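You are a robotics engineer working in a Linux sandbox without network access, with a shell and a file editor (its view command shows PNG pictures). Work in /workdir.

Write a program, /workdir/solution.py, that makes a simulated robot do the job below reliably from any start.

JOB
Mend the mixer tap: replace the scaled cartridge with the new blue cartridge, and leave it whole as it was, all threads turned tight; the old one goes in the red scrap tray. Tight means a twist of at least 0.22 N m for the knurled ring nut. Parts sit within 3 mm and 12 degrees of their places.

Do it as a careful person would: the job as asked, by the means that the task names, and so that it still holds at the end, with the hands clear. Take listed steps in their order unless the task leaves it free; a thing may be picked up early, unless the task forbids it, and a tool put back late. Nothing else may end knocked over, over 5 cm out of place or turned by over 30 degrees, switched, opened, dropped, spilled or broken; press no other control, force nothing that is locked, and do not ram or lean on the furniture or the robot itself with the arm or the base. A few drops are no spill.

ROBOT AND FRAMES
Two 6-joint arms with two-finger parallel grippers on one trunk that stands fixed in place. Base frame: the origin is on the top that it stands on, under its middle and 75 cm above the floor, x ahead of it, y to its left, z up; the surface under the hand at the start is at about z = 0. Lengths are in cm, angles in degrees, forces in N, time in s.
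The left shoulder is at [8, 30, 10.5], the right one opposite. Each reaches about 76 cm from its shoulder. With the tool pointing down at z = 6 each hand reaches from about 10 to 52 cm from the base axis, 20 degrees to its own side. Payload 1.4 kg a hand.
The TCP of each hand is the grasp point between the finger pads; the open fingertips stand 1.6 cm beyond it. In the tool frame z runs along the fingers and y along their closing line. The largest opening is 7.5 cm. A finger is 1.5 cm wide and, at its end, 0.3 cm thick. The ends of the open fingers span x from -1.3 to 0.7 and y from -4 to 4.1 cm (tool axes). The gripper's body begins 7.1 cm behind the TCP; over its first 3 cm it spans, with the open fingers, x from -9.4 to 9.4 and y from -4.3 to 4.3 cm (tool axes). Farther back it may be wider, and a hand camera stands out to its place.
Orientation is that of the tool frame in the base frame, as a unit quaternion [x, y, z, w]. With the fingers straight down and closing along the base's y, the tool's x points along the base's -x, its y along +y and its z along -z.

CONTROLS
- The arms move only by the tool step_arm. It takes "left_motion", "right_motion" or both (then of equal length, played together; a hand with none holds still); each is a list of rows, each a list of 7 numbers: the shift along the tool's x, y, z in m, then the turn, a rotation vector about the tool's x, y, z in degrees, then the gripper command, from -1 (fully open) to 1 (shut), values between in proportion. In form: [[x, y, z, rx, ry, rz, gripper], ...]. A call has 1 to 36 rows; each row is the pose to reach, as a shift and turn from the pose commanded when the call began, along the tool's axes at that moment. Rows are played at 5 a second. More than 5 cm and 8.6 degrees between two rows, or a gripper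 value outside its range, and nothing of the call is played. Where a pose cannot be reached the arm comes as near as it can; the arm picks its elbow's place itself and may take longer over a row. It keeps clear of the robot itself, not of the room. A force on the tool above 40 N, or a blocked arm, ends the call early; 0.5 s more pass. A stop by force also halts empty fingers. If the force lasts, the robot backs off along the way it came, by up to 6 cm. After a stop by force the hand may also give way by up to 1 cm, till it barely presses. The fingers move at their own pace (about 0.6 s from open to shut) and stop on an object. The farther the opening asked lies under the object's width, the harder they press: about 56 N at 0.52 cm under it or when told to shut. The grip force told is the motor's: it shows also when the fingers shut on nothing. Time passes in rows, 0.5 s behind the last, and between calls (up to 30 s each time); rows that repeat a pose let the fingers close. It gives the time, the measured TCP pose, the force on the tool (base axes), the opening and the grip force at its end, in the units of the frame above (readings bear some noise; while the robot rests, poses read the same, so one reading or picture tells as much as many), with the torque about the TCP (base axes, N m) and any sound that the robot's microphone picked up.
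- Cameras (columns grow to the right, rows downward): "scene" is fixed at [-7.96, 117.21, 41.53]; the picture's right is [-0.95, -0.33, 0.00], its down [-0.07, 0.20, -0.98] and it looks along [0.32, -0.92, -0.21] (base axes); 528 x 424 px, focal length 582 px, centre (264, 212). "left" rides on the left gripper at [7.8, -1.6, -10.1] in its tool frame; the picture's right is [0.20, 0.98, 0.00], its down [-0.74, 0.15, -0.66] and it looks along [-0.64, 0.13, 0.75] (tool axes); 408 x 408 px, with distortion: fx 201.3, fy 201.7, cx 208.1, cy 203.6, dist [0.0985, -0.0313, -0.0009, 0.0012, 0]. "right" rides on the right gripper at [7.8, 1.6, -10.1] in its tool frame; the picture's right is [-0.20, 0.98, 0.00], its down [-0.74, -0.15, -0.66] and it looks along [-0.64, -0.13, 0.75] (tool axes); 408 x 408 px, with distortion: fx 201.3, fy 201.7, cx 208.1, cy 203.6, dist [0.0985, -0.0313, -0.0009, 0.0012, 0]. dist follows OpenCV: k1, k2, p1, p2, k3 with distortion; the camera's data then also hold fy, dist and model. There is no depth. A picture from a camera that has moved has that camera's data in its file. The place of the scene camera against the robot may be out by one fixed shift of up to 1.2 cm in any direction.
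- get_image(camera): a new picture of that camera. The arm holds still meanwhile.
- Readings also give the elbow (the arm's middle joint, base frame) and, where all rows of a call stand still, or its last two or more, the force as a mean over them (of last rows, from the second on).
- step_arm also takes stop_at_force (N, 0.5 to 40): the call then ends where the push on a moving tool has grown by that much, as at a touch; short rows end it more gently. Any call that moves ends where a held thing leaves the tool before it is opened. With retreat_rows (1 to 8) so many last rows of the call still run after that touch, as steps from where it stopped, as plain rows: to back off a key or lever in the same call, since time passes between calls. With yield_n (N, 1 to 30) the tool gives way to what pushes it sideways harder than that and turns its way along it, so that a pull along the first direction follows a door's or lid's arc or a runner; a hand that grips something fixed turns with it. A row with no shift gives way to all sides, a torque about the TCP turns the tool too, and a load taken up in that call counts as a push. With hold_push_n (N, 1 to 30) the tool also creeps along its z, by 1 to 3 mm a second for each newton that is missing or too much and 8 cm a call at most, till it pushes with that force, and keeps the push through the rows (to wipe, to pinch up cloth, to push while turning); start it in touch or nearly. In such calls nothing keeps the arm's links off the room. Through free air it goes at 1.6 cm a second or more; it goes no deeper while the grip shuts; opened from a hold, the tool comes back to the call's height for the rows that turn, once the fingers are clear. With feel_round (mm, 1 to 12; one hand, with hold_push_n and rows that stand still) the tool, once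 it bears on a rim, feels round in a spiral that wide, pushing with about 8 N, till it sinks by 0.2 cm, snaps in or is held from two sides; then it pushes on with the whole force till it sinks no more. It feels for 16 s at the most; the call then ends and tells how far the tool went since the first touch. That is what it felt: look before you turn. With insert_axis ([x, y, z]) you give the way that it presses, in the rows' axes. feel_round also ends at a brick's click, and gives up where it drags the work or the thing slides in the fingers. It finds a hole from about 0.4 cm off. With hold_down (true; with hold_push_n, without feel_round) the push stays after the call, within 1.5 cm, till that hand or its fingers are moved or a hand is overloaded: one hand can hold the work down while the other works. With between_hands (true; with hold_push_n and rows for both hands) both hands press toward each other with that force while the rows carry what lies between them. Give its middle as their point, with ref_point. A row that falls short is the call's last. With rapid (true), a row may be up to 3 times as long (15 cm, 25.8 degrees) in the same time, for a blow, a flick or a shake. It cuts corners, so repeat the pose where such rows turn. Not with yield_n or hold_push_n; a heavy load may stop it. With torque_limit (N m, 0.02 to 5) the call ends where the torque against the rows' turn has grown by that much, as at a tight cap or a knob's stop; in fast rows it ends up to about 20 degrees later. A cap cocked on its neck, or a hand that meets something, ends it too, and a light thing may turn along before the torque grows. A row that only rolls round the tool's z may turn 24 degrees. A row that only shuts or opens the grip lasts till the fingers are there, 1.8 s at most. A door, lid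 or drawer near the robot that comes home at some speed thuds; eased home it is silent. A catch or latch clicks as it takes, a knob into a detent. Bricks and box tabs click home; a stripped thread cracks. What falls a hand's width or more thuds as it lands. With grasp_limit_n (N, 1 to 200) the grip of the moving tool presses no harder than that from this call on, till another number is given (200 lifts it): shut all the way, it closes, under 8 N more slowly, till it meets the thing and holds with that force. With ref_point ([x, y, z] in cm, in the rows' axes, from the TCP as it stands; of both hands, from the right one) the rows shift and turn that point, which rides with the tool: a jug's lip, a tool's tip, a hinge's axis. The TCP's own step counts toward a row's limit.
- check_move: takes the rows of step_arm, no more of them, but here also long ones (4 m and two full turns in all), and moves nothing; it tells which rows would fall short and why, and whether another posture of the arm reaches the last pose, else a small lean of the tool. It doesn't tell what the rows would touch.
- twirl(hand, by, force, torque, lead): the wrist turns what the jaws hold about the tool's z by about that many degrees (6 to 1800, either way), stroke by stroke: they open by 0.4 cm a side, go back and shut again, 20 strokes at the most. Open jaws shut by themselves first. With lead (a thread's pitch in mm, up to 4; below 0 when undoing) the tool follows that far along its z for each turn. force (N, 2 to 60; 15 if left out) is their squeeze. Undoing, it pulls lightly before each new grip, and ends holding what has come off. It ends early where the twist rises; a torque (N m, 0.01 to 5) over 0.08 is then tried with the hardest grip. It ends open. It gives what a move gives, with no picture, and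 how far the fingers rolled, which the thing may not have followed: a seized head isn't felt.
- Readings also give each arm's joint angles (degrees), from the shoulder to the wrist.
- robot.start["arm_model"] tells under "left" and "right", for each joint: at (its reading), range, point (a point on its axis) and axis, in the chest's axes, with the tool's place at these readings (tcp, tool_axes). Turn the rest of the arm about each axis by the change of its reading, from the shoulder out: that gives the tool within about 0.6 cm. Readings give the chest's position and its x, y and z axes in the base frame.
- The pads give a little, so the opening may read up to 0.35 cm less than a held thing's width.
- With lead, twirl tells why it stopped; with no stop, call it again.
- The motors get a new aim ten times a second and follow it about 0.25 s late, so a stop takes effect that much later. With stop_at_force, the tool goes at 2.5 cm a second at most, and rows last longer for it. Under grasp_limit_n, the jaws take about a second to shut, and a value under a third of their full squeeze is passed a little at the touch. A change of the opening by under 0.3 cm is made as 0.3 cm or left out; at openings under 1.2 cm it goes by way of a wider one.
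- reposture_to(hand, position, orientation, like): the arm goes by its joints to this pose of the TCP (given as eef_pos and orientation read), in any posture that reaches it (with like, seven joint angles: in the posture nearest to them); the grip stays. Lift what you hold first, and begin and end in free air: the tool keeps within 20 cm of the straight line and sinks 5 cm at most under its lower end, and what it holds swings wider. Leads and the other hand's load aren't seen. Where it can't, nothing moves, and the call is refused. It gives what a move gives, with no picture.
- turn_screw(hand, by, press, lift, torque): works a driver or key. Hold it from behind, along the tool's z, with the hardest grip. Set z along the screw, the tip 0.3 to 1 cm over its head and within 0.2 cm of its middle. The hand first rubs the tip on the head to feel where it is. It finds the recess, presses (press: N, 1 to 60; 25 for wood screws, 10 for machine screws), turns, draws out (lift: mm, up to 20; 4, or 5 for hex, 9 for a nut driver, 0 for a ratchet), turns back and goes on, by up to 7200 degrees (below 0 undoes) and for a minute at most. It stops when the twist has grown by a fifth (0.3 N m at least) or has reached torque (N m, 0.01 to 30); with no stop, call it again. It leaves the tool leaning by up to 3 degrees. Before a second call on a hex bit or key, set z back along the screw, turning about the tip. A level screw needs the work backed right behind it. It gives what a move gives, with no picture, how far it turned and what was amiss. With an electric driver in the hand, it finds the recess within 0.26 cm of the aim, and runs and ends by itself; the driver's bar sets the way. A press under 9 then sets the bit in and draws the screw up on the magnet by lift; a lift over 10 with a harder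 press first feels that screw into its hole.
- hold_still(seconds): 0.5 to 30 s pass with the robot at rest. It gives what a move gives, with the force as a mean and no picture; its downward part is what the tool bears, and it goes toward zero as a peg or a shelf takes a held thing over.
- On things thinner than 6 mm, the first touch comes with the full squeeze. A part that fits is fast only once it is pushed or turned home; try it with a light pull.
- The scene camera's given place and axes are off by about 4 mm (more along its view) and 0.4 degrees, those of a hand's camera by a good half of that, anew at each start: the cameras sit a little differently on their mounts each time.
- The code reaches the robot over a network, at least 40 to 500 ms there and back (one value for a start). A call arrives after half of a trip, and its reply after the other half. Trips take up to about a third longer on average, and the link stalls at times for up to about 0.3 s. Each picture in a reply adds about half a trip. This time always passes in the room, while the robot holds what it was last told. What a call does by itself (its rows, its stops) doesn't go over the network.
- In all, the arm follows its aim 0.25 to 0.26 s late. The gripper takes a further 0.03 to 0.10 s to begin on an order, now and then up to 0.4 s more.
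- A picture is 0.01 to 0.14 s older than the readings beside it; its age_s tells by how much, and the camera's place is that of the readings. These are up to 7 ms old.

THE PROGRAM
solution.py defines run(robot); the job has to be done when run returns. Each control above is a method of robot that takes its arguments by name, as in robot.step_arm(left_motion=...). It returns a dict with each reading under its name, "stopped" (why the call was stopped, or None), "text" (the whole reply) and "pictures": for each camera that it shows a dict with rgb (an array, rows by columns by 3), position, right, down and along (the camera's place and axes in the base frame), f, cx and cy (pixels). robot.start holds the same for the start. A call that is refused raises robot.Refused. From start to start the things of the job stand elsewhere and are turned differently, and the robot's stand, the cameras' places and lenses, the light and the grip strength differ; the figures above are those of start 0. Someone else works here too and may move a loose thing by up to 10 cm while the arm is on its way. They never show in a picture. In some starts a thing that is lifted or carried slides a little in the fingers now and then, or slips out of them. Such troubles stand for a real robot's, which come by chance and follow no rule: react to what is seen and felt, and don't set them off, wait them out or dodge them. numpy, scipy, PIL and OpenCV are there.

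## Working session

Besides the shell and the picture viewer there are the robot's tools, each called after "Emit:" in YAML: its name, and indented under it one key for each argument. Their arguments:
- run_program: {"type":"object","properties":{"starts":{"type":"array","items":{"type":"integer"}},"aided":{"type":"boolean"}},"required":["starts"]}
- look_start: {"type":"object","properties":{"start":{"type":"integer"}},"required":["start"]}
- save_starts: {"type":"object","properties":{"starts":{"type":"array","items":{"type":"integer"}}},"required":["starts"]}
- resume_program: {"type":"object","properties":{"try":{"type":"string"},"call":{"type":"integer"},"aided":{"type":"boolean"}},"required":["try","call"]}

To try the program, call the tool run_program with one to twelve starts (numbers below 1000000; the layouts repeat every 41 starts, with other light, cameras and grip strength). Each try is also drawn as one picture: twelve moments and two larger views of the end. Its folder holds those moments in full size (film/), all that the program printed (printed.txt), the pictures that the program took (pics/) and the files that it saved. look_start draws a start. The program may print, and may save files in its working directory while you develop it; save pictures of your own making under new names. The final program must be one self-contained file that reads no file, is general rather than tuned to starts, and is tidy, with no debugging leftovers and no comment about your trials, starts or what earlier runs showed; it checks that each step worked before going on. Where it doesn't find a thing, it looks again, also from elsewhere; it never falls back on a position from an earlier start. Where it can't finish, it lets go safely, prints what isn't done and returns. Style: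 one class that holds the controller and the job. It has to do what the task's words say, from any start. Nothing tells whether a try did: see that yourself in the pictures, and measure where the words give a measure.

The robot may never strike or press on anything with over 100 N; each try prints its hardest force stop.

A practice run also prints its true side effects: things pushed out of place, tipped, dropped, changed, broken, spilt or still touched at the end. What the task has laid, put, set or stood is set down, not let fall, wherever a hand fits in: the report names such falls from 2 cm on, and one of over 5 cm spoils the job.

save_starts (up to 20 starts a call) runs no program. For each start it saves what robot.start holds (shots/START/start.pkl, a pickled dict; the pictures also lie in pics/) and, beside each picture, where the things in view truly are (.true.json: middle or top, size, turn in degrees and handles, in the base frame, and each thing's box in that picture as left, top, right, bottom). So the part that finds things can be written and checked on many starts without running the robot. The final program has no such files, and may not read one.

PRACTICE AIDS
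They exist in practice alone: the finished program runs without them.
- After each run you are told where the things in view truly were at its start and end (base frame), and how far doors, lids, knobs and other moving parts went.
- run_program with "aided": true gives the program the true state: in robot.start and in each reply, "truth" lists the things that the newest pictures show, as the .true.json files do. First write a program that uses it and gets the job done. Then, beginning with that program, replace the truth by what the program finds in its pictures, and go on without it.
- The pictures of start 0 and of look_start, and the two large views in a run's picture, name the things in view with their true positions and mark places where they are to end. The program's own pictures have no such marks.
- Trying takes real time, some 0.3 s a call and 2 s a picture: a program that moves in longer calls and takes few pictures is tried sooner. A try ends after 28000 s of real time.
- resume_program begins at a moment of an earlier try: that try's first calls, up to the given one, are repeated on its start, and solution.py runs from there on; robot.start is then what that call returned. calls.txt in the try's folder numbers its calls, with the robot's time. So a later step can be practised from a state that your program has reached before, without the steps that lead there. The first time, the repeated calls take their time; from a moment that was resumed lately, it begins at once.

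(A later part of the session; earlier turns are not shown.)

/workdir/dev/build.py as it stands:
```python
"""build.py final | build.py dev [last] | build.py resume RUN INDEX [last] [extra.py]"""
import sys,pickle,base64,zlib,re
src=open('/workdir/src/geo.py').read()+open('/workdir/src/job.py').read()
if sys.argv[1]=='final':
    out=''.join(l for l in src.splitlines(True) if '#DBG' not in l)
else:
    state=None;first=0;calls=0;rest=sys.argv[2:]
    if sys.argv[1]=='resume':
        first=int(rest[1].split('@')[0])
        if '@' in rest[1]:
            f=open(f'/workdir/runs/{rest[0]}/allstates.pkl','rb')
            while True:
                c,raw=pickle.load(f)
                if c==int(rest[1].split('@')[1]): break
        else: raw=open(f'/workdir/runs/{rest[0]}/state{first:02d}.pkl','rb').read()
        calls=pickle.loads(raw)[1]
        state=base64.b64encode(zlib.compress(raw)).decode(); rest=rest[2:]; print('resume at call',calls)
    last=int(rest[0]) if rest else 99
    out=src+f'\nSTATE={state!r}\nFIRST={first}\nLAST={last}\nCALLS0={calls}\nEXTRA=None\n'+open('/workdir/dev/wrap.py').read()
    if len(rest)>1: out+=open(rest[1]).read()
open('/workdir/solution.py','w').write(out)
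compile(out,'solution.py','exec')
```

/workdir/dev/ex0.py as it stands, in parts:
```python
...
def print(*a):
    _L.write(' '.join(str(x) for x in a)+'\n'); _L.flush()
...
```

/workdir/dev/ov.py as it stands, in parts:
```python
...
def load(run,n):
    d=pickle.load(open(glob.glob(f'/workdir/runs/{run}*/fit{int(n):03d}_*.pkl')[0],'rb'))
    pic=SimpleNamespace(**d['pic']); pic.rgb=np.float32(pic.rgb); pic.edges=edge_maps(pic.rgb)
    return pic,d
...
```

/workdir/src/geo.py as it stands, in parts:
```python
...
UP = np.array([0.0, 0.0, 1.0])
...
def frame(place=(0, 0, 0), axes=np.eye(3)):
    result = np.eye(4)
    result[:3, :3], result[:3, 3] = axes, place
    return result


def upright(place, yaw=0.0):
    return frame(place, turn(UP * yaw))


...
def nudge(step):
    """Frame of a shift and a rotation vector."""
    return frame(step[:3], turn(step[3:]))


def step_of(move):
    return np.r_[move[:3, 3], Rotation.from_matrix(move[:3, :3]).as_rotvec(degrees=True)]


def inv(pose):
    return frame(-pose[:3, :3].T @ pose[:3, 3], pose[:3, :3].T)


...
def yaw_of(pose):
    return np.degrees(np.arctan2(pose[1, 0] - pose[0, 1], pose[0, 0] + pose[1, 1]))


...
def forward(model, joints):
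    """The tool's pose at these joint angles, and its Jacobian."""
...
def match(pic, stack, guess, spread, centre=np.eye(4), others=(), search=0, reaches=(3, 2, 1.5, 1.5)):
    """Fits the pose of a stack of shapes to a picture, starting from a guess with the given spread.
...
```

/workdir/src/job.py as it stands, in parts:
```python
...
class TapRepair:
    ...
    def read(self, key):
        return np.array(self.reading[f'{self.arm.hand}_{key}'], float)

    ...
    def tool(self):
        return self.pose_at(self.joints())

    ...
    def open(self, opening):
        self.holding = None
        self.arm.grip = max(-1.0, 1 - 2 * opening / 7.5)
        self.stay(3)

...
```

```bash
cd /workdir && grep truth runs/014_start0/log.txt | cut -c1-100 | head -14; sed -n '/LAST/,$p' runs/014_start0/log.txt | grep -v '\[fit' | cut -c1-200
```

```text
      truth mixer.tap [30.4, 15.0, 4.9] y-64 t0; blue.cart [31.8, 15.7, 10.1] y-66 t1; colla.ring [2
      truth ring.nut [40.4, 51.9, 3.5] y5 t2
      truth ring.nut [31.9, 15.7, 15.7] y16 t1
      truth ring.nut [32.0, 15.9, 14.9] y18 t1
      truth ring.nut [32.0, 15.8, 9.9] y18 t0
      truth ring.nut [32.0, 15.8, 9.9] y-149 t0
      truth ring.nut [32.0, 15.8, 9.8] y44 t0
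      truth ring.nut [32.0, 15.8, 9.7] y-123 t0
      truth ring.nut [32.0, 15.8, 9.6] y71 t0
      truth ring.nut [32.0, 15.8, 9.6] y-95 t0
      truth ring.nut [32.0, 15.8, 9.5] y98 t0
      truth blue.cart [31.8, 15.7, 10.1] y-66 t0; ring.nut [32.0, 15.8, 9.5] y46 t0
      truth ring.nut [32.0, 15.8, 9.5] y42 t0
      truth ring.nut [32.0, 15.8, 9.5] y37 t0
LAST
    #340 t669.1 n9 l [30.8  15.62 10.62] err [ 0.05 -0.17 -0.04] [-0.2 -0.4  1.7] F [-6.6, 1.5, 0.2] T [0.25, 0.02, 0.09] w 3.89 43.00  
    #341 t670.4 n2 l [30.8  15.62 10.62] err [ 0.05 -0.16 -0.04] [-0.2 -0.5  1.4] F [-5.6, 1.4, 1.0] T [0.07, 0.01, 0.11] w 3.89 43.00  
  step -51.50 -50.18 0.11 [26.2, 11.3, 0.0, 96.4, 68.6, 90.3, 26.1]
    #342 t671.6 n2 l [30.8  15.62 10.62] err [ 0.06 -0.16 -0.04] [-0.2 -0.5  1.4] F [-7.1, 0.8, -0.6] T [0.1, -0.04, 0.1] w 3.89 43.60  
  step -53.00 -51.67 0.10 [26.3, 11.4, 0.0, 96.2, 68.6, 90.3, 24.8]
    #343 t672.8 n2 l [30.8  15.63 10.62] err [ 0.01 -0.23 -0.07] [-0.1 -0.5  1.4] F [-4.3, 1.5, 0.6] T [0.14, 0.12, 0.12] w 3.89 43.50  
  step -54.50 -53.16 0.12 [26.7, 11.4, 0.0, 96.1, 68.6, 90.3, 23.7]
      truth blue.cart [31.8, 15.7, 10.1] y-66 t0; ring.nut [32.0, 15.8, 9.5] y46 t0
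    #345 t674.6 n2 l [30.8  15.63 10.62] err [ 0.02 -0.26 -0.09] [-0.2 -0.4  1.4] F [-3.0, 0.9, 0.2] T [0.03, 0.04, 0.14] w 3.89 43.90  
  step -56.00 -54.65 0.14 [26.9, 11.7, 0.0, 95.9, 68.7, 90.3, 22.4]
    #346 t675.9 n2 l [30.8  15.63 10.62] err [ 0.02 -0.22 -0.07] [-0.2 -0.4  1.7] F [-5.5, 1.7, 0.0] T [0.1, 0.07, 0.12] w 3.89 43.60  
  step -57.50 -55.91 0.12 [26.9, 11.8, 0.0, 95.8, 68.8, 90.2, 21.1]
    #347 t677.1 n2 l [30.8  15.63 10.62] err [ 0.01 -0.23 -0.07] [-0.2 -0.3  1.7] F [-6.0, 2.6, -0.5] T [0.06, 0.04, 0.13] w 3.89 42.90  
  step -59.00 -57.41 0.13 [27.1, 11.8, 0.0, 95.7, 68.8, 90.2, 19.9]
      truth ring.nut [32.0, 15.8, 9.5] y42 t0
    #349 t678.8 n2 l [30.8  15.64 10.62] err [-0.02 -0.27 -0.08] [-0.4 -0.3  1.7] F [-5.7, 0.9, 0.5] T [0.03, 0.02, 0.18] w 3.89 43.10  
  step -60.50 -58.89 0.18 [27.3, 11.9, 0.0, 95.6, 68.8, 90.1, 18.5]
    #350 t680.0 n2 l [30.8  15.64 10.62] err [ 0.01 -0.25 -0.08] [-0.3 -0.3  1.9] F [-6.6, 1.8, 0.0] T [0.0, -0.15, 0.19] w 3.89 43.20  
  step -62.00 -60.16 0.19 [27.4, 12.1, 0.0, 95.4, 68.9, 90.1, 17.3]
    #351 t681.3 n2 l [30.8  15.64 10.62] err [-0.   -0.24 -0.07] [-0.4 -0.2  1.2] F [-6.3, 1.1, 0.4] T [0.09, 0.09, 0.1] w 3.89 43.50  
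  step -63.50 -62.34 0.10 [27.6, 12.2, 0.0, 95.3, 68.9, 90.0, 15.4]
      truth ring.nut [32.0, 15.8, 9.5] y37 t0
    #353 t683.1 n2 l [30.8  15.64 10.62] err [ 0.01 -0.22 -0.07] [-0.3 -0.2  1.6] F [-5.8, 1.7, -0.5] T [0.09, 0.05, 0.07] w 3.89 43.40  
  step -65.00 -63.50 0.07 [27.7, 12.2, 0.0, 95.3, 68.9, 90.0, 14.4]
    #354 t684.3 n2 l [30.8  15.65 10.62] err [ 0.03 -0.18 -0.06] [-0.5 -0.2  1.7] F [-5.9, 1.2, -0.1] T [0.27, -0.12, 0.12] w 3.89 42.90  
  step -66.50 -64.89 0.12 [27.8, 12.3, 0.0, 95.2, 68.8, 90.0, 13.1]
    #355 t685.5 n2 l [30.8  15.65 10.62] err [ 0.01 -0.24 -0.08] [-0.5 -0.2  2.5] F [-5.6, 1.1, 0.1] T [0.14, 0.02, 0.25] w 3.89 43.20  
  step -68.00 -65.58 0.25 [28.0, 12.3, 0.0, 95.2, 68.9, 89.9, 12.5]
      truth ring.nut [32.0, 15.8, 9.5] y34 t0
    #357 t687.3 n2 l [30.8  15.65 10.62] err [ 0.04 -0.19 -0.1 ] [-0.6 -0.2  1.8] F [-5.8, 0.8, -0.5] T [0.31, -0.06, 0.12] w 3.89 43.10  
  step -69.50 -67.77 0.12 [28.1, 12.4, 0.0, 95.0, 68.9, 89.9, 10.5]
    #358 t688.5 n2 l [30.8  15.65 10.62] err [ 0.01 -0.2  -0.08] [-0.5 -0.2  1.5] F [-5.2, 1.3, 0.5] T [0.3, 0.07, 0.12] w 3.89 43.60  
  step -71.00 -69.53 0.12 [28.4, 12.4, 0.0, 95.0, 68.9, 89.9, 9.0]
    #359 t689.8 n2 l [30.81 15.66 10.62] err [-0.   -0.21 -0.07] [-0.6 -0.3  1.5] F [-5.6, 1.7, -0.5] T [0.28, 0.04, 0.1] w 3.89 42.80  
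  step -72.50 -71.03 0.10 [28.6, 12.4, 0.0, 95.0, 68.9, 89.9, 7.8]
      truth ring.nut [32.0, 15.8, 9.5] y28 t0
    #361 t691.4 n2 l [30.81 15.66 10.62] err [ 0.02 -0.2  -0.08] [-0.6 -0.3  1.6] F [-7.5, 0.9, 0.2] T [0.17, -0.2, 0.09] w 3.89 43.40  
  step -74.00 -72.43 0.09 [28.8, 12.5, 0.0, 94.9, 68.9, 89.9, 6.4]
    #362 t692.8 n2 l [30.81 15.66 10.62] err [ 0.01 -0.2  -0.09] [-0.6 -0.2  1.7] F [-6.1, 0.6, 0.7] T [0.27, -0.18, 0.13] w 3.89 42.60  
  step -75.50 -73.84 0.13 [28.9, 12.5, 0.0, 94.9, 68.9, 89.9, 5.3]
    #363 t694.0 n2 l [30.81 15.66 10.62] err [ 0.   -0.22 -0.08] [-0.5 -0.1  2.2] F [-7.2, 2.2, 0.1] T [0.07, -0.18, 0.25] w 3.89 42.70  
  step -77.00 -74.90 0.25 [29.1, 12.7, 0.0, 94.7, 69.1, 89.9, 4.4]
      truth ring.nut [32.0, 15.8, 9.5] y24 t0
    #365 t695.8 n2 l [30.81 15.67 10.62] err [-0.05 -0.33 -0.04] [-0.4 -0.2  2.7] F [-0.3, -3.0, -1.0] T [0.11, 0.03, 0.37] w 3.89 43.40  
  step -78.50 -75.82 0.37 [29.5, 12.7, 0.0, 94.7, 69.0, 89.9, 3.9]
    #366 t697.1 n2 l [30.81 15.67 10.62] err [-0.04 -0.32 -0.04] [-0.6 -0.2  3.1] F [2.2, -3.1, -0.8] T [0.16, 0.03, 0.38] w 3.89 43.10  
  step -80.00 -77.02 0.38 [29.6, 12.6, 0.0, 94.7, 69.0, 89.9, 2.8]
    #367 t698.3 n2 l [30.81 15.67 10.62] err [-0.04 -0.31 -0.03] [-0.6 -0.2  3.2] F [2.2, -3.0, 0.7] T [0.16, 0.03, 0.43] w 3.89 43.20  
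  step -81.50 -78.32 0.43 [29.7, 12.6, 0.0, 94.7, 69.0, 89.9, 1.5]
      truth ring.nut [32.0, 15.8, 9.5] y21 t0
    #369 t700.0 n2 l [30.81 15.67 10.62] err [-0.04 -0.27 -0.05] [-0.7 -0.4  2.3] F [4.5, -2.9, 3.3] T [0.15, 0.08, 0.2] w 3.89 43.00  
  step -83.00 -80.80 0.20 [29.9, 12.5, 0.0, 94.9, 68.8, 89.8, -0.7]
    #370 t701.3 n2 l [30.81 15.67 10.62] err [-0.03 -0.28 -0.06] [-0.7 -0.2  2.2] F [3.6, -4.0, 3.9] T [0.21, 0.09, 0.25] w 3.89 42.80  
  step -84.50 -82.35 0.25 [30.2, 12.6, 0.0, 94.7, 68.9, 89.8, -2.0]
    #371 t702.6 n2 l [30.82 15.68 10.62] err [-0.06 -0.31 -0.07] [-0.8 -0.4  2.7] F [-4.8, 0.6, 0.4] T [0.01, -0.14, 0.27] w 3.89 42.90  
  step -86.00 -83.41 0.27 [30.4, 12.5, 0.0, 94.9, 68.7, 89.8, -2.8]
      truth ring.nut [32.0, 15.8, 9.5] y16 t0
    #373 t704.3 n2 l [30.82 15.68 10.62] err [-0.07 -0.34 -0.05] [-0.7 -0.1  3. ] F [3.0, -2.9, 3.6] T [0.06, 0.03, 0.3] w 3.89 43.10  
  step -87.50 -84.60 0.30 [30.6, 12.6, 0.0, 94.7, 68.9, 89.8, -3.9]
    #374 t705.5 n2 l [30.82 15.68 10.62] err [-0.07 -0.33 -0.05] [-0.7 -0.4  3.4] F [4.0, -4.1, 3.8] T [0.11, 0.06, 0.39] w 3.89 43.10  
  step -89.00 -85.69 0.39 [30.7, 12.5, 0.0, 94.8, 68.8, 89.8, -4.9]
    #375 t706.8 n2 l [30.82 15.68 10.62] err [-0.11 -0.38 -0.08] [-0.7 -0.1  3.2] F [-3.7, 2.4, -0.3] T [-0.23, 0.09, 0.45] w 3.89 42.90  
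  step -90.50 -87.40 0.45 [31.0, 12.6, 0.0, 94.8, 68.9, 89.8, -6.2]
      truth ring.nut [32.0, 15.8, 9.5] y13 t0
    #377 t708.5 n2 l [30.82 15.69 10.62] err [-0.12 -0.38 -0.06] [-0.8 -0.3  3.9] F [3.5, -4.1, 3.5] T [0.07, 0.06, 0.5] w 3.89 42.40  
  step -92.00 -88.12 0.50 [31.1, 12.4, 0.0, 94.9, 68.7, 89.8, -6.9]
    #378 t709.8 n2 l [30.82 15.69 10.62] err [-0.09 -0.38 -0.06] [-0.6 -0.1  3.6] F [3.1, -4.2, 2.6] T [0.09, 0.04, 0.47] w 3.89 42.50  
  step -93.50 -89.93 0.47 [31.3, 12.7, 0.0, 94.7, 69.0, 89.8, -8.5]
    #379 t711.0 n2 l [30.83 15.69 10.62] err [-0.09 -0.41 -0.04] [-0.6 -0.1  3.5] F [2.2, -3.0, 1.3] T [0.07, 0.01, 0.45] w 3.85 41.60  
  step -95.00 -91.53 0.45 [31.6, 12.7, 0.0, 94.6, 69.0, 89.8, -9.8]
      truth ring.nut [32.0, 15.8, 9.5] y12 t0
    #381 t712.7 n2 l [30.83 15.69 10.62] err [-0.06 -0.36 -0.01] [-0.7 -0.2  3.1] F [3.8, -4.3, 0.7] T [0.12, -0.01, 0.35] w 3.85 41.00  
  step -96.50 -93.49 0.35 [31.7, 12.5, 0.0, 94.7, 69.0, 89.8, -11.5]
    #382 t714.1 n2 l [30.83 15.69 10.62] err [-0.04 -0.4  -0.02] [-0.7 -0.2  2.5] F [-1.8, -0.2, 0.2] T [0.05, -0.06, 0.23] w 3.85 40.00  
  step -98.00 -95.60 0.23 [32.0, 12.6, 0.0, 94.7, 69.0, 89.8, -13.4]
    #383 t715.4 n2 l [30.83 15.7  10.62] err [-0.07 -0.43 -0.04] [-0.7 -0.2  3.1] F [-2.8, 0.0, 0.5] T [-0.11, 0.05, 0.42] w 3.85 39.90  
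  step -99.50 -96.47 0.42 [32.2, 12.6, 0.0, 94.7, 69.0, 89.8, -14.1]
    #385 t717.1 n2 l [30.83 15.7  10.62] err [-0.05 -0.41 -0.03] [-0.8 -0.2  4.3] F [2.9, -4.4, 1.4] T [0.19, -0.07, 0.54] w 3.85 40.10  
  step -101.00 -96.72 0.54 [32.2, 12.5, 0.0, 94.7, 68.9, 89.8, -14.4]
    #386 t718.4 n2 l [30.83 15.7  10.62] err [-0.09 -0.47 -0.04] [-0.7 -0.1  4.5] F [-2.7, -0.3, -0.5] T [-0.06, -0.04, 0.58] w 3.85 40.30  
  step -102.50 -98.11 0.58 [32.5, 12.6, 0.0, 94.7, 69.0, 89.8, -15.5]
    #387 t719.6 n2 l [30.84 15.7  10.62] err [-0.08 -0.46 -0.03] [-0.7 -0.1  5. ] F [3.9, -5.3, 1.9] T [0.25, -0.01, 0.65] w 3.85 40.20  
  step -104.00 -99.09 0.65 [32.6, 12.5, 0.0, 94.8, 68.9, 89.7, -16.4]
      truth ring.nut [32.0, 15.8, 9.5] y9 t0
    #389 t721.3 n2 l [30.84 15.7  10.62] err [-0.09 -0.5  -0.03] [-0.6 -0.2  4.9] F [0.5, -0.6, -0.1] T [0.04, 0.01, 0.72] w 3.85 40.10  
  step -105.50 -100.63 0.72 [32.8, 12.5, 0.0, 94.8, 69.0, 89.8, -17.7]
    #390 t722.5 n2 l [30.84 15.7  10.62] err [-0.07 -0.47 -0.03] [-0.7 -0.1  5.7] F [3.1, -4.6, 1.5] T [0.28, -0.17, 0.79] w 3.85 40.40  
  step -107.00 -101.40 0.79 [32.8, 12.4, 0.0, 94.9, 69.0, 89.7, -18.4]
    #391 t723.8 n2 l [30.84 15.71 10.62] err [-0.08 -0.52 -0.03] [-0.6 -0.   5.4] F [1.4, -1.8, 1.4] T [0.06, 0.03, 0.78] w 3.81 39.00  
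  step -108.50 -103.14 0.78 [33.1, 12.5, 0.0, 94.9, 69.0, 89.7, -19.8]
      truth ring.nut [32.0, 15.8, 9.5] y7 t0
    #393 t725.5 n2 l [30.84 15.71 10.62] err [-0.09 -0.51 -0.03] [-0.7 -0.1  5.8] F [0.3, -4.5, -0.6] T [0.2, -0.15, 0.75] w 3.81 39.00  
  step -110.00 -104.32 0.75 [33.2, 12.3, 0.0, 95.0, 69.0, 89.7, -20.9]
    #394 t726.7 n2 l [30.85 15.71 10.62] err [-0.08 -0.53 -0.03] [-0.9 -0.   5.8] F [2.6, -4.5, 1.4] T [0.15, -0.1, 0.8] w 3.77 38.20  
  step -111.50 -105.75 0.80 [33.4, 12.3, 0.0, 95.0, 69.0, 89.6, -22.2]
    #395 t727.9 n2 l [30.85 15.71 10.62] err [-0.08 -0.53 -0.03] [-0.9 -0.1  6.5] F [3.3, -4.9, 5.2] T [0.2, 0.08, 0.93] w 3.81 38.50  
  step -113.00 -106.62 0.93 [33.5, 12.1, 0.0, 95.2, 68.8, 89.5, -23.0]
      truth ring.nut [32.0, 15.8, 9.5] y5 t0
END call 397 cpu 3.38
```

```bash
cd /workdir && cat > dev/cal.py <<'E'
import sys,glob,pickle,numpy as np
sys.path.insert(0,'/workdir/dev'); sys.path.insert(0,'/workdir/src')
from ov import *
np.set_printoptions(suppress=True,precision=2,linewidth=200)
run=sys.argv[1]
st=pickle.load(open(glob.glob(f'runs/{run}*/state01.pkl')[0],'rb'))[0]; arm=st['arms']['left']
WAIST=frame(UP*10)
V=[]
for f in sorted(glob.glob(f'runs/{run}*/fit*.pkl')):
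    n=int(f.split('fit')[-1][:3]); pic,d=load(run,n); k=list(d['stack'])[0]
    if k not in('tap','board') or pic.tool[1,3]<-12 or d['fit']['support']<0.6: continue
    fit=match(pic,d['stack'],d['fit']['pose'],(2,2,2,4,4,6),WAIST,d['others'],reaches=(3,2,1.5,1.5))
    noise=np.linalg.inv(fit.information)+np.diag([0.04]*3+[0.1]*3)**2
    V.append((n,k,pic.joints,inv(pic.tool)@fit.pose,np.linalg.cholesky(np.linalg.inv(noise)).T,list(d['stack'])[-1],d['holding']))
def res(v,each,weighted=True):
    n,k,j,seen,W=each[:5]
    P=upright(v[6:9],v[9]) if k=='tap' else upright([v[10],v[11],v[8]],v[12])
    m=arm.mount@nudge(v[13:19])@inv(arm.mount)
    e=step_of(inv(P@WAIST)@forward(arm.model,j+v[:6])[0]@m@seen@WAIST)
    return W@e if weighted else e
t,b=arm.places['plate'],arm.places['board']
g=np.r_[np.zeros(6),t[:2,3],0,yaw_of(t),b[:2,3],yaw_of(b),np.zeros(6)]
for label,sel,zs,ms in (('init z fixed',lambda e:e[0]<=8,0.15,1e-3),('init z free',lambda e:e[0]<=8,1,1e-3),('init+board',lambda e:e[0]<=9,1,1e-3),('init+board+mount',lambda e:e[0]<=9,1,1),('all',lambda e:True,1,1e-3),('all+mount',lambda e:True,1,1)):
    sp=np.r_[1.5,1.5,1.5,4,4,4,10,10,zs,20,10,10,20,np.array([.1,.1,.1,.4,.4,.4])*ms]
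    r=least_squares(lambda v:np.concatenate([res(v,e) for e in V if sel(e)]+[(v-g)/sp]),g,loss='soft_l1',f_scale=2)
    E=np.array([res(r.x,e,False) for e in V]); T=np.array([e[1]=='tap' and e[0]>9 for e in V])
    print(label,r.x,'cost',round(r.cost,1)); print('   later tap mean',E[T].mean(0),'sd',E[T].std(0))
    if len(sys.argv)>2 and label in sys.argv[2:]:
        for e,x in zip(V,E): print(e[0],e[5],e[6],e[2].round(),x)
E
python3 dev/cal.py 010 all+mount
```

```text
init z fixed [  -0.      0.21    0.06    3.07   -0.06    3.38   30.87   15.47    0.1   -62.93   29.61   46.83 -100.59    0.     -0.     -0.      0.     -0.     -0.  ] cost 40.7
   later tap mean [ 0.01 -0.12  0.05  0.13  0.04 -0.1 ] sd [0.04 0.1  0.07 0.16 0.14 0.14]
init z free [  -0.      0.31   -0.54    3.56   -0.08    3.12   30.85   15.48    0.31  -63.18   29.61   46.83 -100.59    0.     -0.     -0.      0.     -0.     -0.  ] cost 40.0
   later tap mean [ 0.06 -0.09  0.05  0.12  0.03 -0.1 ] sd [0.07 0.1  0.07 0.16 0.14 0.14]
init+board [  -0.      0.32   -0.72    3.72   -0.08    2.92   30.85   15.49    0.38  -63.38   29.61   46.86 -100.88   -0.     -0.     -0.      0.     -0.     -0.  ] cost 41.0
   later tap mean [ 0.07 -0.08  0.05  0.13  0.02 -0.1 ] sd [0.08 0.09 0.07 0.16 0.14 0.14]
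init+board+mount [  -0.      0.35   -0.8     3.78   -0.      2.68   30.86   15.53    0.43  -63.52   29.59   46.87 -101.03    0.02    0.01   -0.04    0.     -0.04   -0.17] cost 38.2
   later tap mean [ 0.08 -0.07  0.05  0.11  0.04 -0.1 ] sd [0.1  0.08 0.07 0.13 0.07 0.14]
all [  -0.01   -0.6     0.88    3.08   -0.26    3.12   30.43   15.57    0.18  -63.27   29.41   46.45 -100.92   -0.     -0.     -0.      0.     -0.     -0.  ] cost 155.8
   later tap mean [-0.   -0.01  0.02 -0.05 -0.03 -0.01] sd [0.03 0.07 0.05 0.16 0.13 0.14]
all+mount [  -0.01   -0.31    0.67    3.03   -0.13    2.85   30.54   15.56    0.22  -63.46   29.47   46.52 -101.11    0.02    0.     -0.11   -0.06   -0.08   -0.17] cost 135.3
   later tap mean [-0.   -0.01  0.02 -0.03 -0.02 -0.01] sd [0.04 0.06 0.06 0.11 0.06 0.14]
2 lever None [40. -7. 81. 86. 90.  0.] [ 0.05  0.11 -0.16  0.25 -0.14  0.5 ]
3 lever None [ 32.   1.  83.  86.  92. -49.] [-0.11  0.22 -0.08 -0.07 -0.17  0.26]
4 lever None [  33.    2.   87.   85.   91. -100.] [ 0.01  0.05 -0.06 -0.18  0.04 -0.18]
5 lever None [30.  6. 83. 86. 90. -5.] [-0.06  0.07 -0.03 -0.18 -0.13  0.23]
6 lever None [27.  3. 86. 86. 90. 92.] [-0.01  0.11  0.01 -0.05  0.43  0.3 ]
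7 lever None [29.  2. 85. 86. 90. 46.] [ 0.11  0.03 -0.03 -0.42 -0.26 -0.09]
8 lever None [30. 15. 74. 85. 90. -3.] [ 0.03 -0.09 -0.   -0.16 -0.06 -0.13]
9 board None [-30. -10.  83.  86.  90.  -4.] [-0.22 -0.09 -0.09  0.32 -0.49 -0.03]
11 lever None [24. 10. 82. 85. 90. 47.] [ 0.01  0.05 -0.03  0.02 -0.03  0.2 ]
12 lever None [24.  9. 91. 77. 90. 47.] [ 0.01  0.12 -0.06  0.12  0.01 -0.01]
14 collar lever [24.  9. 84. 83. 90. 47.] [ 0.03 -0.07 -0.01 -0.08  0.   -0.05]
15 board lever [-36.   5.  82.  85.  90.  -3.] [ 0.11  0.02 -0.03 -0.19  0.49  0.07]
19 collar None [31. 13. 82. 82. 90. -5.] [-0.04 -0.02 -0.    0.05 -0.02  0.03]
20 collar None [31. 13. 90. 74. 90. -5.] [-0.09  0.05  0.04  0.07 -0.07  0.22]
22 dome collar [31. 13. 79. 83. 90. -5.] [-0.02  0.03 -0.03 -0.11 -0.01  0.07]
23 board collar [-35.   5.  82.  86.  91.  -4.] [ 0.04  0.06 -0.03 -0.23  0.34  0.09]
27 dome None [31. 13. 87. 78. 90. -5.] [-0.09  0.06  0.03  0.06 -0.05  0.23]
28 dome None [31. 13. 95. 69. 90. -5.] [-0.03  0.01  0.02  0.04 -0.06  0.1 ]
30 nut dome [31. 13. 80. 83. 90. -6.] [-0.07 -0.02 -0.02 -0.18  0.06  0.01]
31 board dome [-35.   5.  82.  85.  91.  -4.] [ 0.17  0.1  -0.07 -0.25  0.8   0.27]
35 nut None [ 39.   5.  95.  77.  90. -78.] [-0.02  0.    0.08  0.08 -0.   -0.17]
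36 nut None [ 39.   4. 104.  68.  90. -79.] [-0.03  0.06  0.04  0.06  0.08  0.  ]
37 nut None [ 39.   5. 103.  69.  91. -79.] [ 0.02 -0.06  0.09  0.03 -0.11 -0.15]
38 nut None [ 39.   5. 103.  69.  90. -79.] [ 0.03 -0.07  0.06 -0.04 -0.05 -0.13]
39 nut None [ 39.   5. 103.  69.  90. -79.] [ 0.04 -0.07  0.08 -0.06 -0.07 -0.16]
40 nut None [ 39.   5. 102.  69.  90. -79.] [ 0.04 -0.05  0.05 -0.06 -0.11 -0.16]
41 nut None [ 39.   5. 103.  69.  90. -79.] [ 0.01 -0.06  0.08 -0.04 -0.08 -0.16]
42 nut None [ 39.   5. 102.  70.  90. -78.] [ 0.04 -0.07  0.07  0.01 -0.06 -0.19]
44 old cartridge nut [23.  5. 88. 82. 91. 72.] [ 0.07  0.01 -0.17 -0.28  0.14  0.25]
45 board nut [-36.   5.  82.  85.  90.  -3.] [ 0.09  0.1  -0.07 -0.41  0.23  0.04]
50 old cartridge None [30. 13. 83. 81. 90. -5.] [-0.02  0.01  0.03 -0.03 -0.01  0.11]
51 old cartridge None [31. 12. 92. 73. 90. -5.] [ 0.04 -0.09  0.03  0.02  0.02 -0.11]
53 tap old cartridge [31. 13. 81. 82. 90. -5.] [-0.02 -0.05 -0.   -0.28  0.   -0.05]
```

```bash
cd /workdir && python3 dev/build.py resume 013_start0 8
```

```text
resume at call 367
```

Emit:
resume_program:
  try: "013_start0"
  call: 367
  aided: true

```text
start 0: the program ran to its end; ended at 1025 s after 194 calls; force stops 0; side effects: none; picture: runs/015_start0/film.png
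truly, at the start (base frame, cm): mixer tap middle [30.4, 15.0, 4.9], turned -64.0 degrees; blue cartridge middle [36.5, 39.3, 4.5], turned -102.0 degrees; red collar ring middle [32.0, 15.8, 11.2], turned -64.0 degrees; dome cover middle [32.0, 15.8, 9.6], turned -64.0 degrees; mixer lever middle [29.5, 14.6, 13.2], turned -64.0 degrees; red scrap tray top [30.2, -8.5, 0.4], turned -78.0 degrees; mixer tap leaflet middle [56.8, 15.6, 13.3], turned -91.0 degrees; spare parts board middle [31.1, 46.5, 0.6], turned -102.0 degrees; red scrap tray middle [30.2, -8.5, 1.1], turned -78.0 degrees
truly, at the end (base frame, cm): mixer tap middle [30.4, 15.0, 4.9], turned -64.0 degrees; red collar ring middle [31.9, 15.8, 11.2], turned -64.0 degrees; dome cover middle [32.0, 15.8, 9.6], turned -77.0 degrees; mixer lever middle [29.5, 14.5, 13.2], turned -62.0 degrees; scaled cartridge middle [29.8, -7.1, 3.8], turned -47.0 degrees; red scrap tray top [30.2, -8.5, 0.4], turned -78.0 degrees; spare parts board middle [31.1, 46.5, 0.6], turned -102.0 degrees; red scrap tray middle [30.2, -8.5, 1.1], turned -78.0 degrees; mixer tap leaflet middle [56.8, 15.6, 13.3], turned -91.0 degrees
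```

```bash
cd /workdir && cat > dev/lg.py <<'E'
"""lg.py RUN [from_pattern] [to_pattern] [-v]: compact log"""
import sys,glob,re
v='-v' in sys.argv; a=[x for x in sys.argv[1:] if x!='-v']
L=open(glob.glob(f'/workdir/runs/{a[0]}*/log.txt')[0]).read().split('\n')
if len(a)>1:
    i=next(k for k,l in enumerate(L) if re.search(a[1],l)); L=L[i:]
if len(a)>2:
    i=next((k for k,l in enumerate(L) if k and re.search(a[2],l)),len(L)); L=L[:i+1]
out=[];last=''
for l in L:
    l=re.sub(r'\s+',' ',l).replace('[ ','[').replace(' ]',']').strip()
    if l.startswith('[fit'): out[-1]+=' '+l[4:-1].lstrip('0').join('<>'); continue
    if l.startswith('#'):
        last=l
        if not v and not re.search('heard|stopped|reach|commanded',l): continue
    if l.startswith('tint') and not v: continue
    if l.startswith(('sink','pull','step')) and not v:
        m=re.search(r'F \[.*?, .*?, (.*?)\]',last); l=' '.join(l.split()[:3])+(f' f{m[1]}' if m else '')
        if out[-1].startswith(l[:4]): out[-1]+=' |'+l[4:]; continue
    out.append(l[:230] if l.startswith(('truth','#')) else l)
print('\n'.join(out))
E
python3 dev/lg.py 015
```

```text
===== 8 refit ['dome'] call 367 cpu 0.51
GRASP dome [-0.09 -0.05 1.85 0. 0. 30.]
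truth mixer.tap [30.4, 15.0, 4.9] y-64 t0; blue.cart [31.8, 15.7, 10.1] y-66 t0; colla.ring [23.2, 40.6, 1.6] y3 t0; ring.nut [32.0, 15.8, 9.5] y25 t0; dome.cove [31.1, 54.3, 2.2] y4 t0; mixer.leve [21.4, 49.4, 2.3] y-37 t0; scale
spot dome [29.84 54.38 1.21] 15.70 moved [-0.09 -0.09 0.11] support 0.72 134 <1>
truth dome.cove [31.2, 54.1, 2.2] y4 t0
spot dome [30.18 54.25 1.2] 15.70 moved [0.3 -0.22 0.1] support 0.66 134 <2>
truth dome.cove [31.8, 54.3, 3.3] y4 t3; mixer.leve [21.5, 49.4, 2.3] y-37 t0
held dome [0.06 0.04 0.03 -0.16 -0.95 -0.94] support 0.68 105 <3>
truth dome.cove [31.5, 15.8, 16.4] y-74 t0; tap.leaf [56.8, 15.6, 13.3] y-91 t0
held dome [0.06 0. -0.01 -0.06 0.08 -0.08] support 0.65 104 <4>
track plate [-0.04 0.05 0.16 -0.01 0.21 -0.11] support 0.89 245 <5>
truth dome.cove [31.9, 15.9, 15.2] y-76 t1
held dome [0.07 -0.02 -0.07 -0.09 -0.42 0.44] support 0.76 104 <6>
track plate [0.08 0.01 0.21 0.14 0.13 0.05] support 0.90 239 <7>
aim [-0.05 0.02 -0.06 0.22 -0.16 -0.18]
sink 5.24 5.26 f1.6 | 4.94 5.04 f1.9 | 4.64 4.71 f1.9 | 4.34 4.39 f1.9 | 4.04 4.01 f1.2 | 3.74 3.78 f2.0 | 3.44 3.47 f1.9 | 3.14 3.10 f2.3 | 2.84 2.75 f2.1 | 2.54 2.49 f2.6 | 2.24 2.21 f0.4 | 1.94 1.91 f2.0 | 1.64 1.60 f2.4 | 1.34 1.54 f6.7 | 1.04 1.42 f11.9
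landed dome 1.42
truth dome.cove [32.0, 15.9, 11.3] y-76 t1
held dome [0.07 -0.01 0.05 -0.04 0.18 0.17] support 0.57 80 <8>
track plate [0.12 -0.2 0.11 0.03 0.23 -0.08] support 0.94 199 <9>
sits [-0.15 0.07 1.48 0.64 -0.3 -0.4]
truth dome.cove [32.0, 15.8, 15.3] y-76 t1
held dome [-0. 0.01 -0.02 0.05 0.73 -0.11] support 0.56 105 <10>
track plate [0.03 -0.03 0.2 -0.01 0.12 -0.09] support 0.89 237 <11>
aim [-0.04 0.04 -0.08 -0.16 0.92 0.17]
sink 5.18 5.10 f1.9 | 4.88 4.87 f2.3 | 4.58 4.59 f2.8 | 4.28 4.25 f2.0 | 3.98 3.93 f2.0 | 3.68 3.69 f2.0 | 3.38 3.38 f2.5 | 3.08 3.03 f1.0 | 2.78 2.77 f1.3 | 2.48 2.52 f1.0 | 2.18 2.24 f1.4 | 1.88 1.89 f2.4 | 1.58 1.59 f1.5 | 1.28 1.42 f4.5 | 0.98 1.34 f10.0
landed dome 1.34
truth dome.cove [31.8, 15.9, 11.2] y-76 t2
held dome [0.01 -0.01 -0.04 -0.2 0.35 0.11] support 0.70 79 <12>
track plate [0.01 0.09 0.15 0.02 0.03 0.25] support 0.90 178 <13>
sits [-0.23 -0.16 1.46 -0.09 0.96 0.07]
truth dome.cove [32.0, 15.8, 15.3] y-76 t3
held dome [0.02 0. 0. -0.05 -0.63 -0.03] support 0.61 106 <14>
track plate [-0.01 -0.06 0.17 -0.02 0.11 -0.24] support 0.88 237 <15>
aim [-0.06 -0.02 -0.01 0.48 -0.48 0.38]
sink 5.28 5.41 f-3.6 | 4.98 5.10 f1.6 | 4.68 4.78 f1.5 | 4.38 4.44 f2.4 | 4.08 4.06 f2.6 | 3.78 3.79 f1.9 | 3.48 3.38 f2.0 | 3.18 3.11 f1.4 | 2.88 2.74 f2.5 | 2.58 2.49 f1.3 | 2.28 2.12 f1.6 | 1.98 1.87 f1.6 | 1.68 1.56 f1.3 | 1.38 1.44 f6.4 | 1.08 1.26 f8.5 | 0.78 1.17 f12.8
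landed dome 1.17
truth dome.cove [31.9, 15.8, 11.0] y-77 t4
held dome [0.01 -0.01 -0.03 -0.04 -0.07 0.1] support 0.61 70 <16>
track plate [0.05 0.03 0.12 -0.04 0.14 0.17] support 0.91 192 <17>
sits [-0.09 -0.04 1.3 0.21 -0.19 -0.06]
sink 0.90 1.18 f12.9 | 0.60 0.52 f2.0 | 0.30 0.19 f-1.2 | -0.00 0.11 f3.4
#455 t863.4 n2 l [30.26 15.69 10.08] err [-0.04 -0. 0.15] [-0.3 -0.1 0.2] F [2.0, -1.4, 8.9] T [0.06, 0.22, 0.08] w 4.51 26.50 ['heard: snap']
sink -0.30 -0.15 f8.9 | -0.60 -0.25 f18.6 | -0.90 -0.44 f23.7 | -1.20 -1.20 f18.6 | -1.50 -1.44 f19.0
pressed dome -1.44
truth dome.cove [32.0, 15.8, 9.6] y-77 t0
track plate [-0.05 -0.01 0.17 0.03 0.09 -0.12] support 0.79 393 <18>
seat gap dome [0.03 -0.02 0.12 -0.09 -1.59 -0.] 0.90 <19>
===== 9 refit ['collar'] call 463 cpu 2.22
GRASP collar [-0.09 -0.05 1.72 0. 0. 30.]
spot collar [21.94 40.67 1.17] 3.80 moved [0.08 -0.03 0.07] support 0.96 118 <20>
spot collar [22.1 40.55 1.22] 3.80 moved [0.15 -0.13 0.12] support 0.91 117 <21>
truth colla.ring [24.2, 40.7, 3.3] y2 t2
held collar [0.02 0.03 -0.04 -0.01 -0.56 0.01] support 0.88 89 <22>
truth colla.ring [31.7, 15.8, 15.8] y-62 t0
held collar [-0.01 -0.01 0.01 -0.02 0.03 -0.] support 0.88 89 <23>
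track plate [-0.04 0.1 0.14 0.09 0.16 0.11] support 0.90 326 <24>
truth colla.ring [32.0, 16.0, 14.6] y-64 t1
held collar [-0.03 -0. 0.01 -0.09 0.72 -0.01] support 0.85 88 <25>
track plate [0.16 -0.09 0.17 0.12 0. -0.13] support 0.88 304 <26>
aim [-0.07 0.15 -0.07 -0.25 0.8 0.31]
truth colla.ring [32.0, 15.8, 14.6] y-64 t1
held collar [-0.01 -0. 0.01 -0.08 0.38 0.] support 0.85 88 <27>
track plate [-0. -0.07 0.21 0.08 -0.02 -0.01] support 0.88 307 <28>
aim [0.03 0.09 -0.09 0.17 0.36 0.03]
sink 2.97 3.02 f2.3 | 2.67 2.79 f2.4 | 2.37 2.41 f2.5 | 2.07 2.17 f2.5 | 1.77 1.75 f2.1 | 1.47 1.48 f2.5 | 1.17 1.23 f2.4 | 0.87 0.92 f2.9 | 0.57 0.56 f2.6 | 0.27 0.35 f2.6 | -0.03 -0.05 f1.4 | -0.33 -0.22 f7.2 | -0.63 -0.27 f12.1
landed collar -0.27
truth colla.ring [31.9, 15.8, 11.2] y-64 t0
held collar [-0.07 0.01 -0.04 -0.01 0.35 -0.] support 0.88 17 <29>
track plate [-0.01 -0.01 0.11 0.04 -0.05 0.16] support 0.82 276 <30>
sits [0.08 0.06 -0.09 0.33 0.01 -0.11]
sink -0.53 -0.23 f10.8 | -0.83 -0.28 f20.9 | -1.13 -0.68 f26.2 | -1.43 -0.87 f38.5
pressed collar -0.87
track plate [-0.04 0.01 0.15 -0.02 -0.03 -0.03] support 0.83 468 <31>
seat gap collar [-0.01 -0.01 -0.12 0.23 -0.21 -0.] 0.94 <32>
===== 10 refit ['lever'] call 516 cpu 3.47
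GRASP lever [-0. -0.1 1.8 0. 0. 90.]
spot lever [21.87 51.87 1.23] -35.34 moved [0.12 0.1 0.13] support 0.83 118 <33>
truth mixer.leve [21.4, 49.4, 2.3] y-37 t0
spot lever [22.02 51.76 1.27] -35.17 moved [0.17 -0. 0.17] support 0.80 118 <34>
truth mixer.leve [22.3, 49.6, 3.5] y-32 t3
held lever [0.04 0. -0.02 -0.11 -0.7 -2.05] support 0.68 102 <35>
truth mixer.leve [29.3, 14.3, 16.5] y-61 t1
held lever [-0.03 -0. 0.03 -0.19 -0.35 0.07] support 0.74 100 <36>
track plate [-0.08 0.07 0.15 -0.05 0.15 -0.14] support 0.79 201 <37>
truth mixer.leve [29.4, 14.4, 15.5] y-62 t1
held lever [-0.01 -0. 0. -0.08 -0.23 0.02] support 0.69 102 <38>
track plate [0.06 0.03 0.2 -0.06 0.05 0.03] support 0.82 184 <39>
aim [0.02 0.04 -0.06 0.37 0.12 0.05]
sink 1.79 1.76 f-0.1 | 1.49 1.47 f1.2 | 1.19 1.22 f3.4 | 0.89 0.82 f1.7 | 0.59 0.58 f1.0 | 0.29 0.29 f1.4 | -0.01 -0.04 f2.5 | -0.31 -0.13 f7.9 | -0.61 -0.20 f12.5
landed lever -0.20
truth mixer.leve [29.5, 14.5, 13.3] y-62 t1
held lever [0. 0. 0.01 -0.11 0.17 -0.01] support 0.74 98 <40>
track plate [0.03 -0.08 0.09 0.01 0.12 -0.17] support 0.86 168 <41>
sits [0.02 0.19 -0.09 0.26 -0.68 0.22]
sink -0.51 -0.21 f10.3
#553 t1010.0 n2 l [30.29 15.25 13.2] err [0.15 -0.02 0.43] [-0.5 -0.8 -0.] F [5.9, -0.5, 20.3] T [0.45, 0.32, -0.1] w 3.70 42.30 ['heard: snap']
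sink -0.81 -0.37 f20.3 | -1.11 -0.69 f25.4 | -1.41 -1.01 f31.9 | -1.71 -1.60 f30.1
pressed lever -1.60
#558 t1017.5 n4 l [30.29 15.25 12.43] err [0.11 -0.08 0.6] [-0.9 -0.9 -0.1] F [-0.6, 0.4, 1.1] T [0.01, 0.02, -0.02] w 5.11 0.00 ["left hand out of reach, approached as far as the arm can: row 1 (row 1: the arm can't take that pos
truth mixer.leve [29.5, 14.5, 13.2] y-62 t0
track plate [0.03 0.01 0.14 -0.08 0.32 0.07] support 0.77 315 <42>
seat gap lever [-0.03 0.06 -0.08 -0.23 0.5 0.21] 0.70 <43>
===== 11 rest [] call 560 cpu 4.48
END call 561 cpu 4.51
```

```bash
cd /workdir && grep -n '#55[6-9]' runs/015_start0/log.txt | cut -c1-700; python3 dev/ov.py 015 4 3.2 52 1r 1 2r 2 3r 3 6r 6 10r 10 8r 8 19r 19 35r 35
```

```text
382:    #556 t1013.8 n2 l [30.29 15.25 12.3 ] err [-0.07 -0.07  0.1 ] [-0.6 -0.2  0. ] F [3.9, 3.5, 30.1] T [0.32, 0.09, -0.08] w 3.70 42.90  
385:    #557 t1015.1 n2 l [30.29 15.25 12.43] err [-0.07 -0.07 -0.05] [-0.3  0.3 -0.1] F [2.0, 4.8, 26.6] T [0.16, 0.0, -0.04] w 3.70 42.50  
386:    #558 t1017.5 n4 l [30.29 15.25 12.43] err [ 0.11 -0.08  0.6 ] [-0.9 -0.9 -0.1] F [-0.6, 0.4, 1.1] T [0.01, 0.02, -0.02] w 5.11 0.00  ["left hand out of reach, approached as far as the arm can: row 1 (row 1: the arm can't take that pose from this posture; short by 0.0 cm and 3.0 degrees)"]
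387:    #559 t1019.8 n7 l [30.4  15.16 17.07] err [-0.08 -0.08 -2.43] [ 0.8  1.1 -1.7] F [-5.2, 3.5, -3.3] T [-0.07, 0.01, 0.04] w 5.11 0.00  
```

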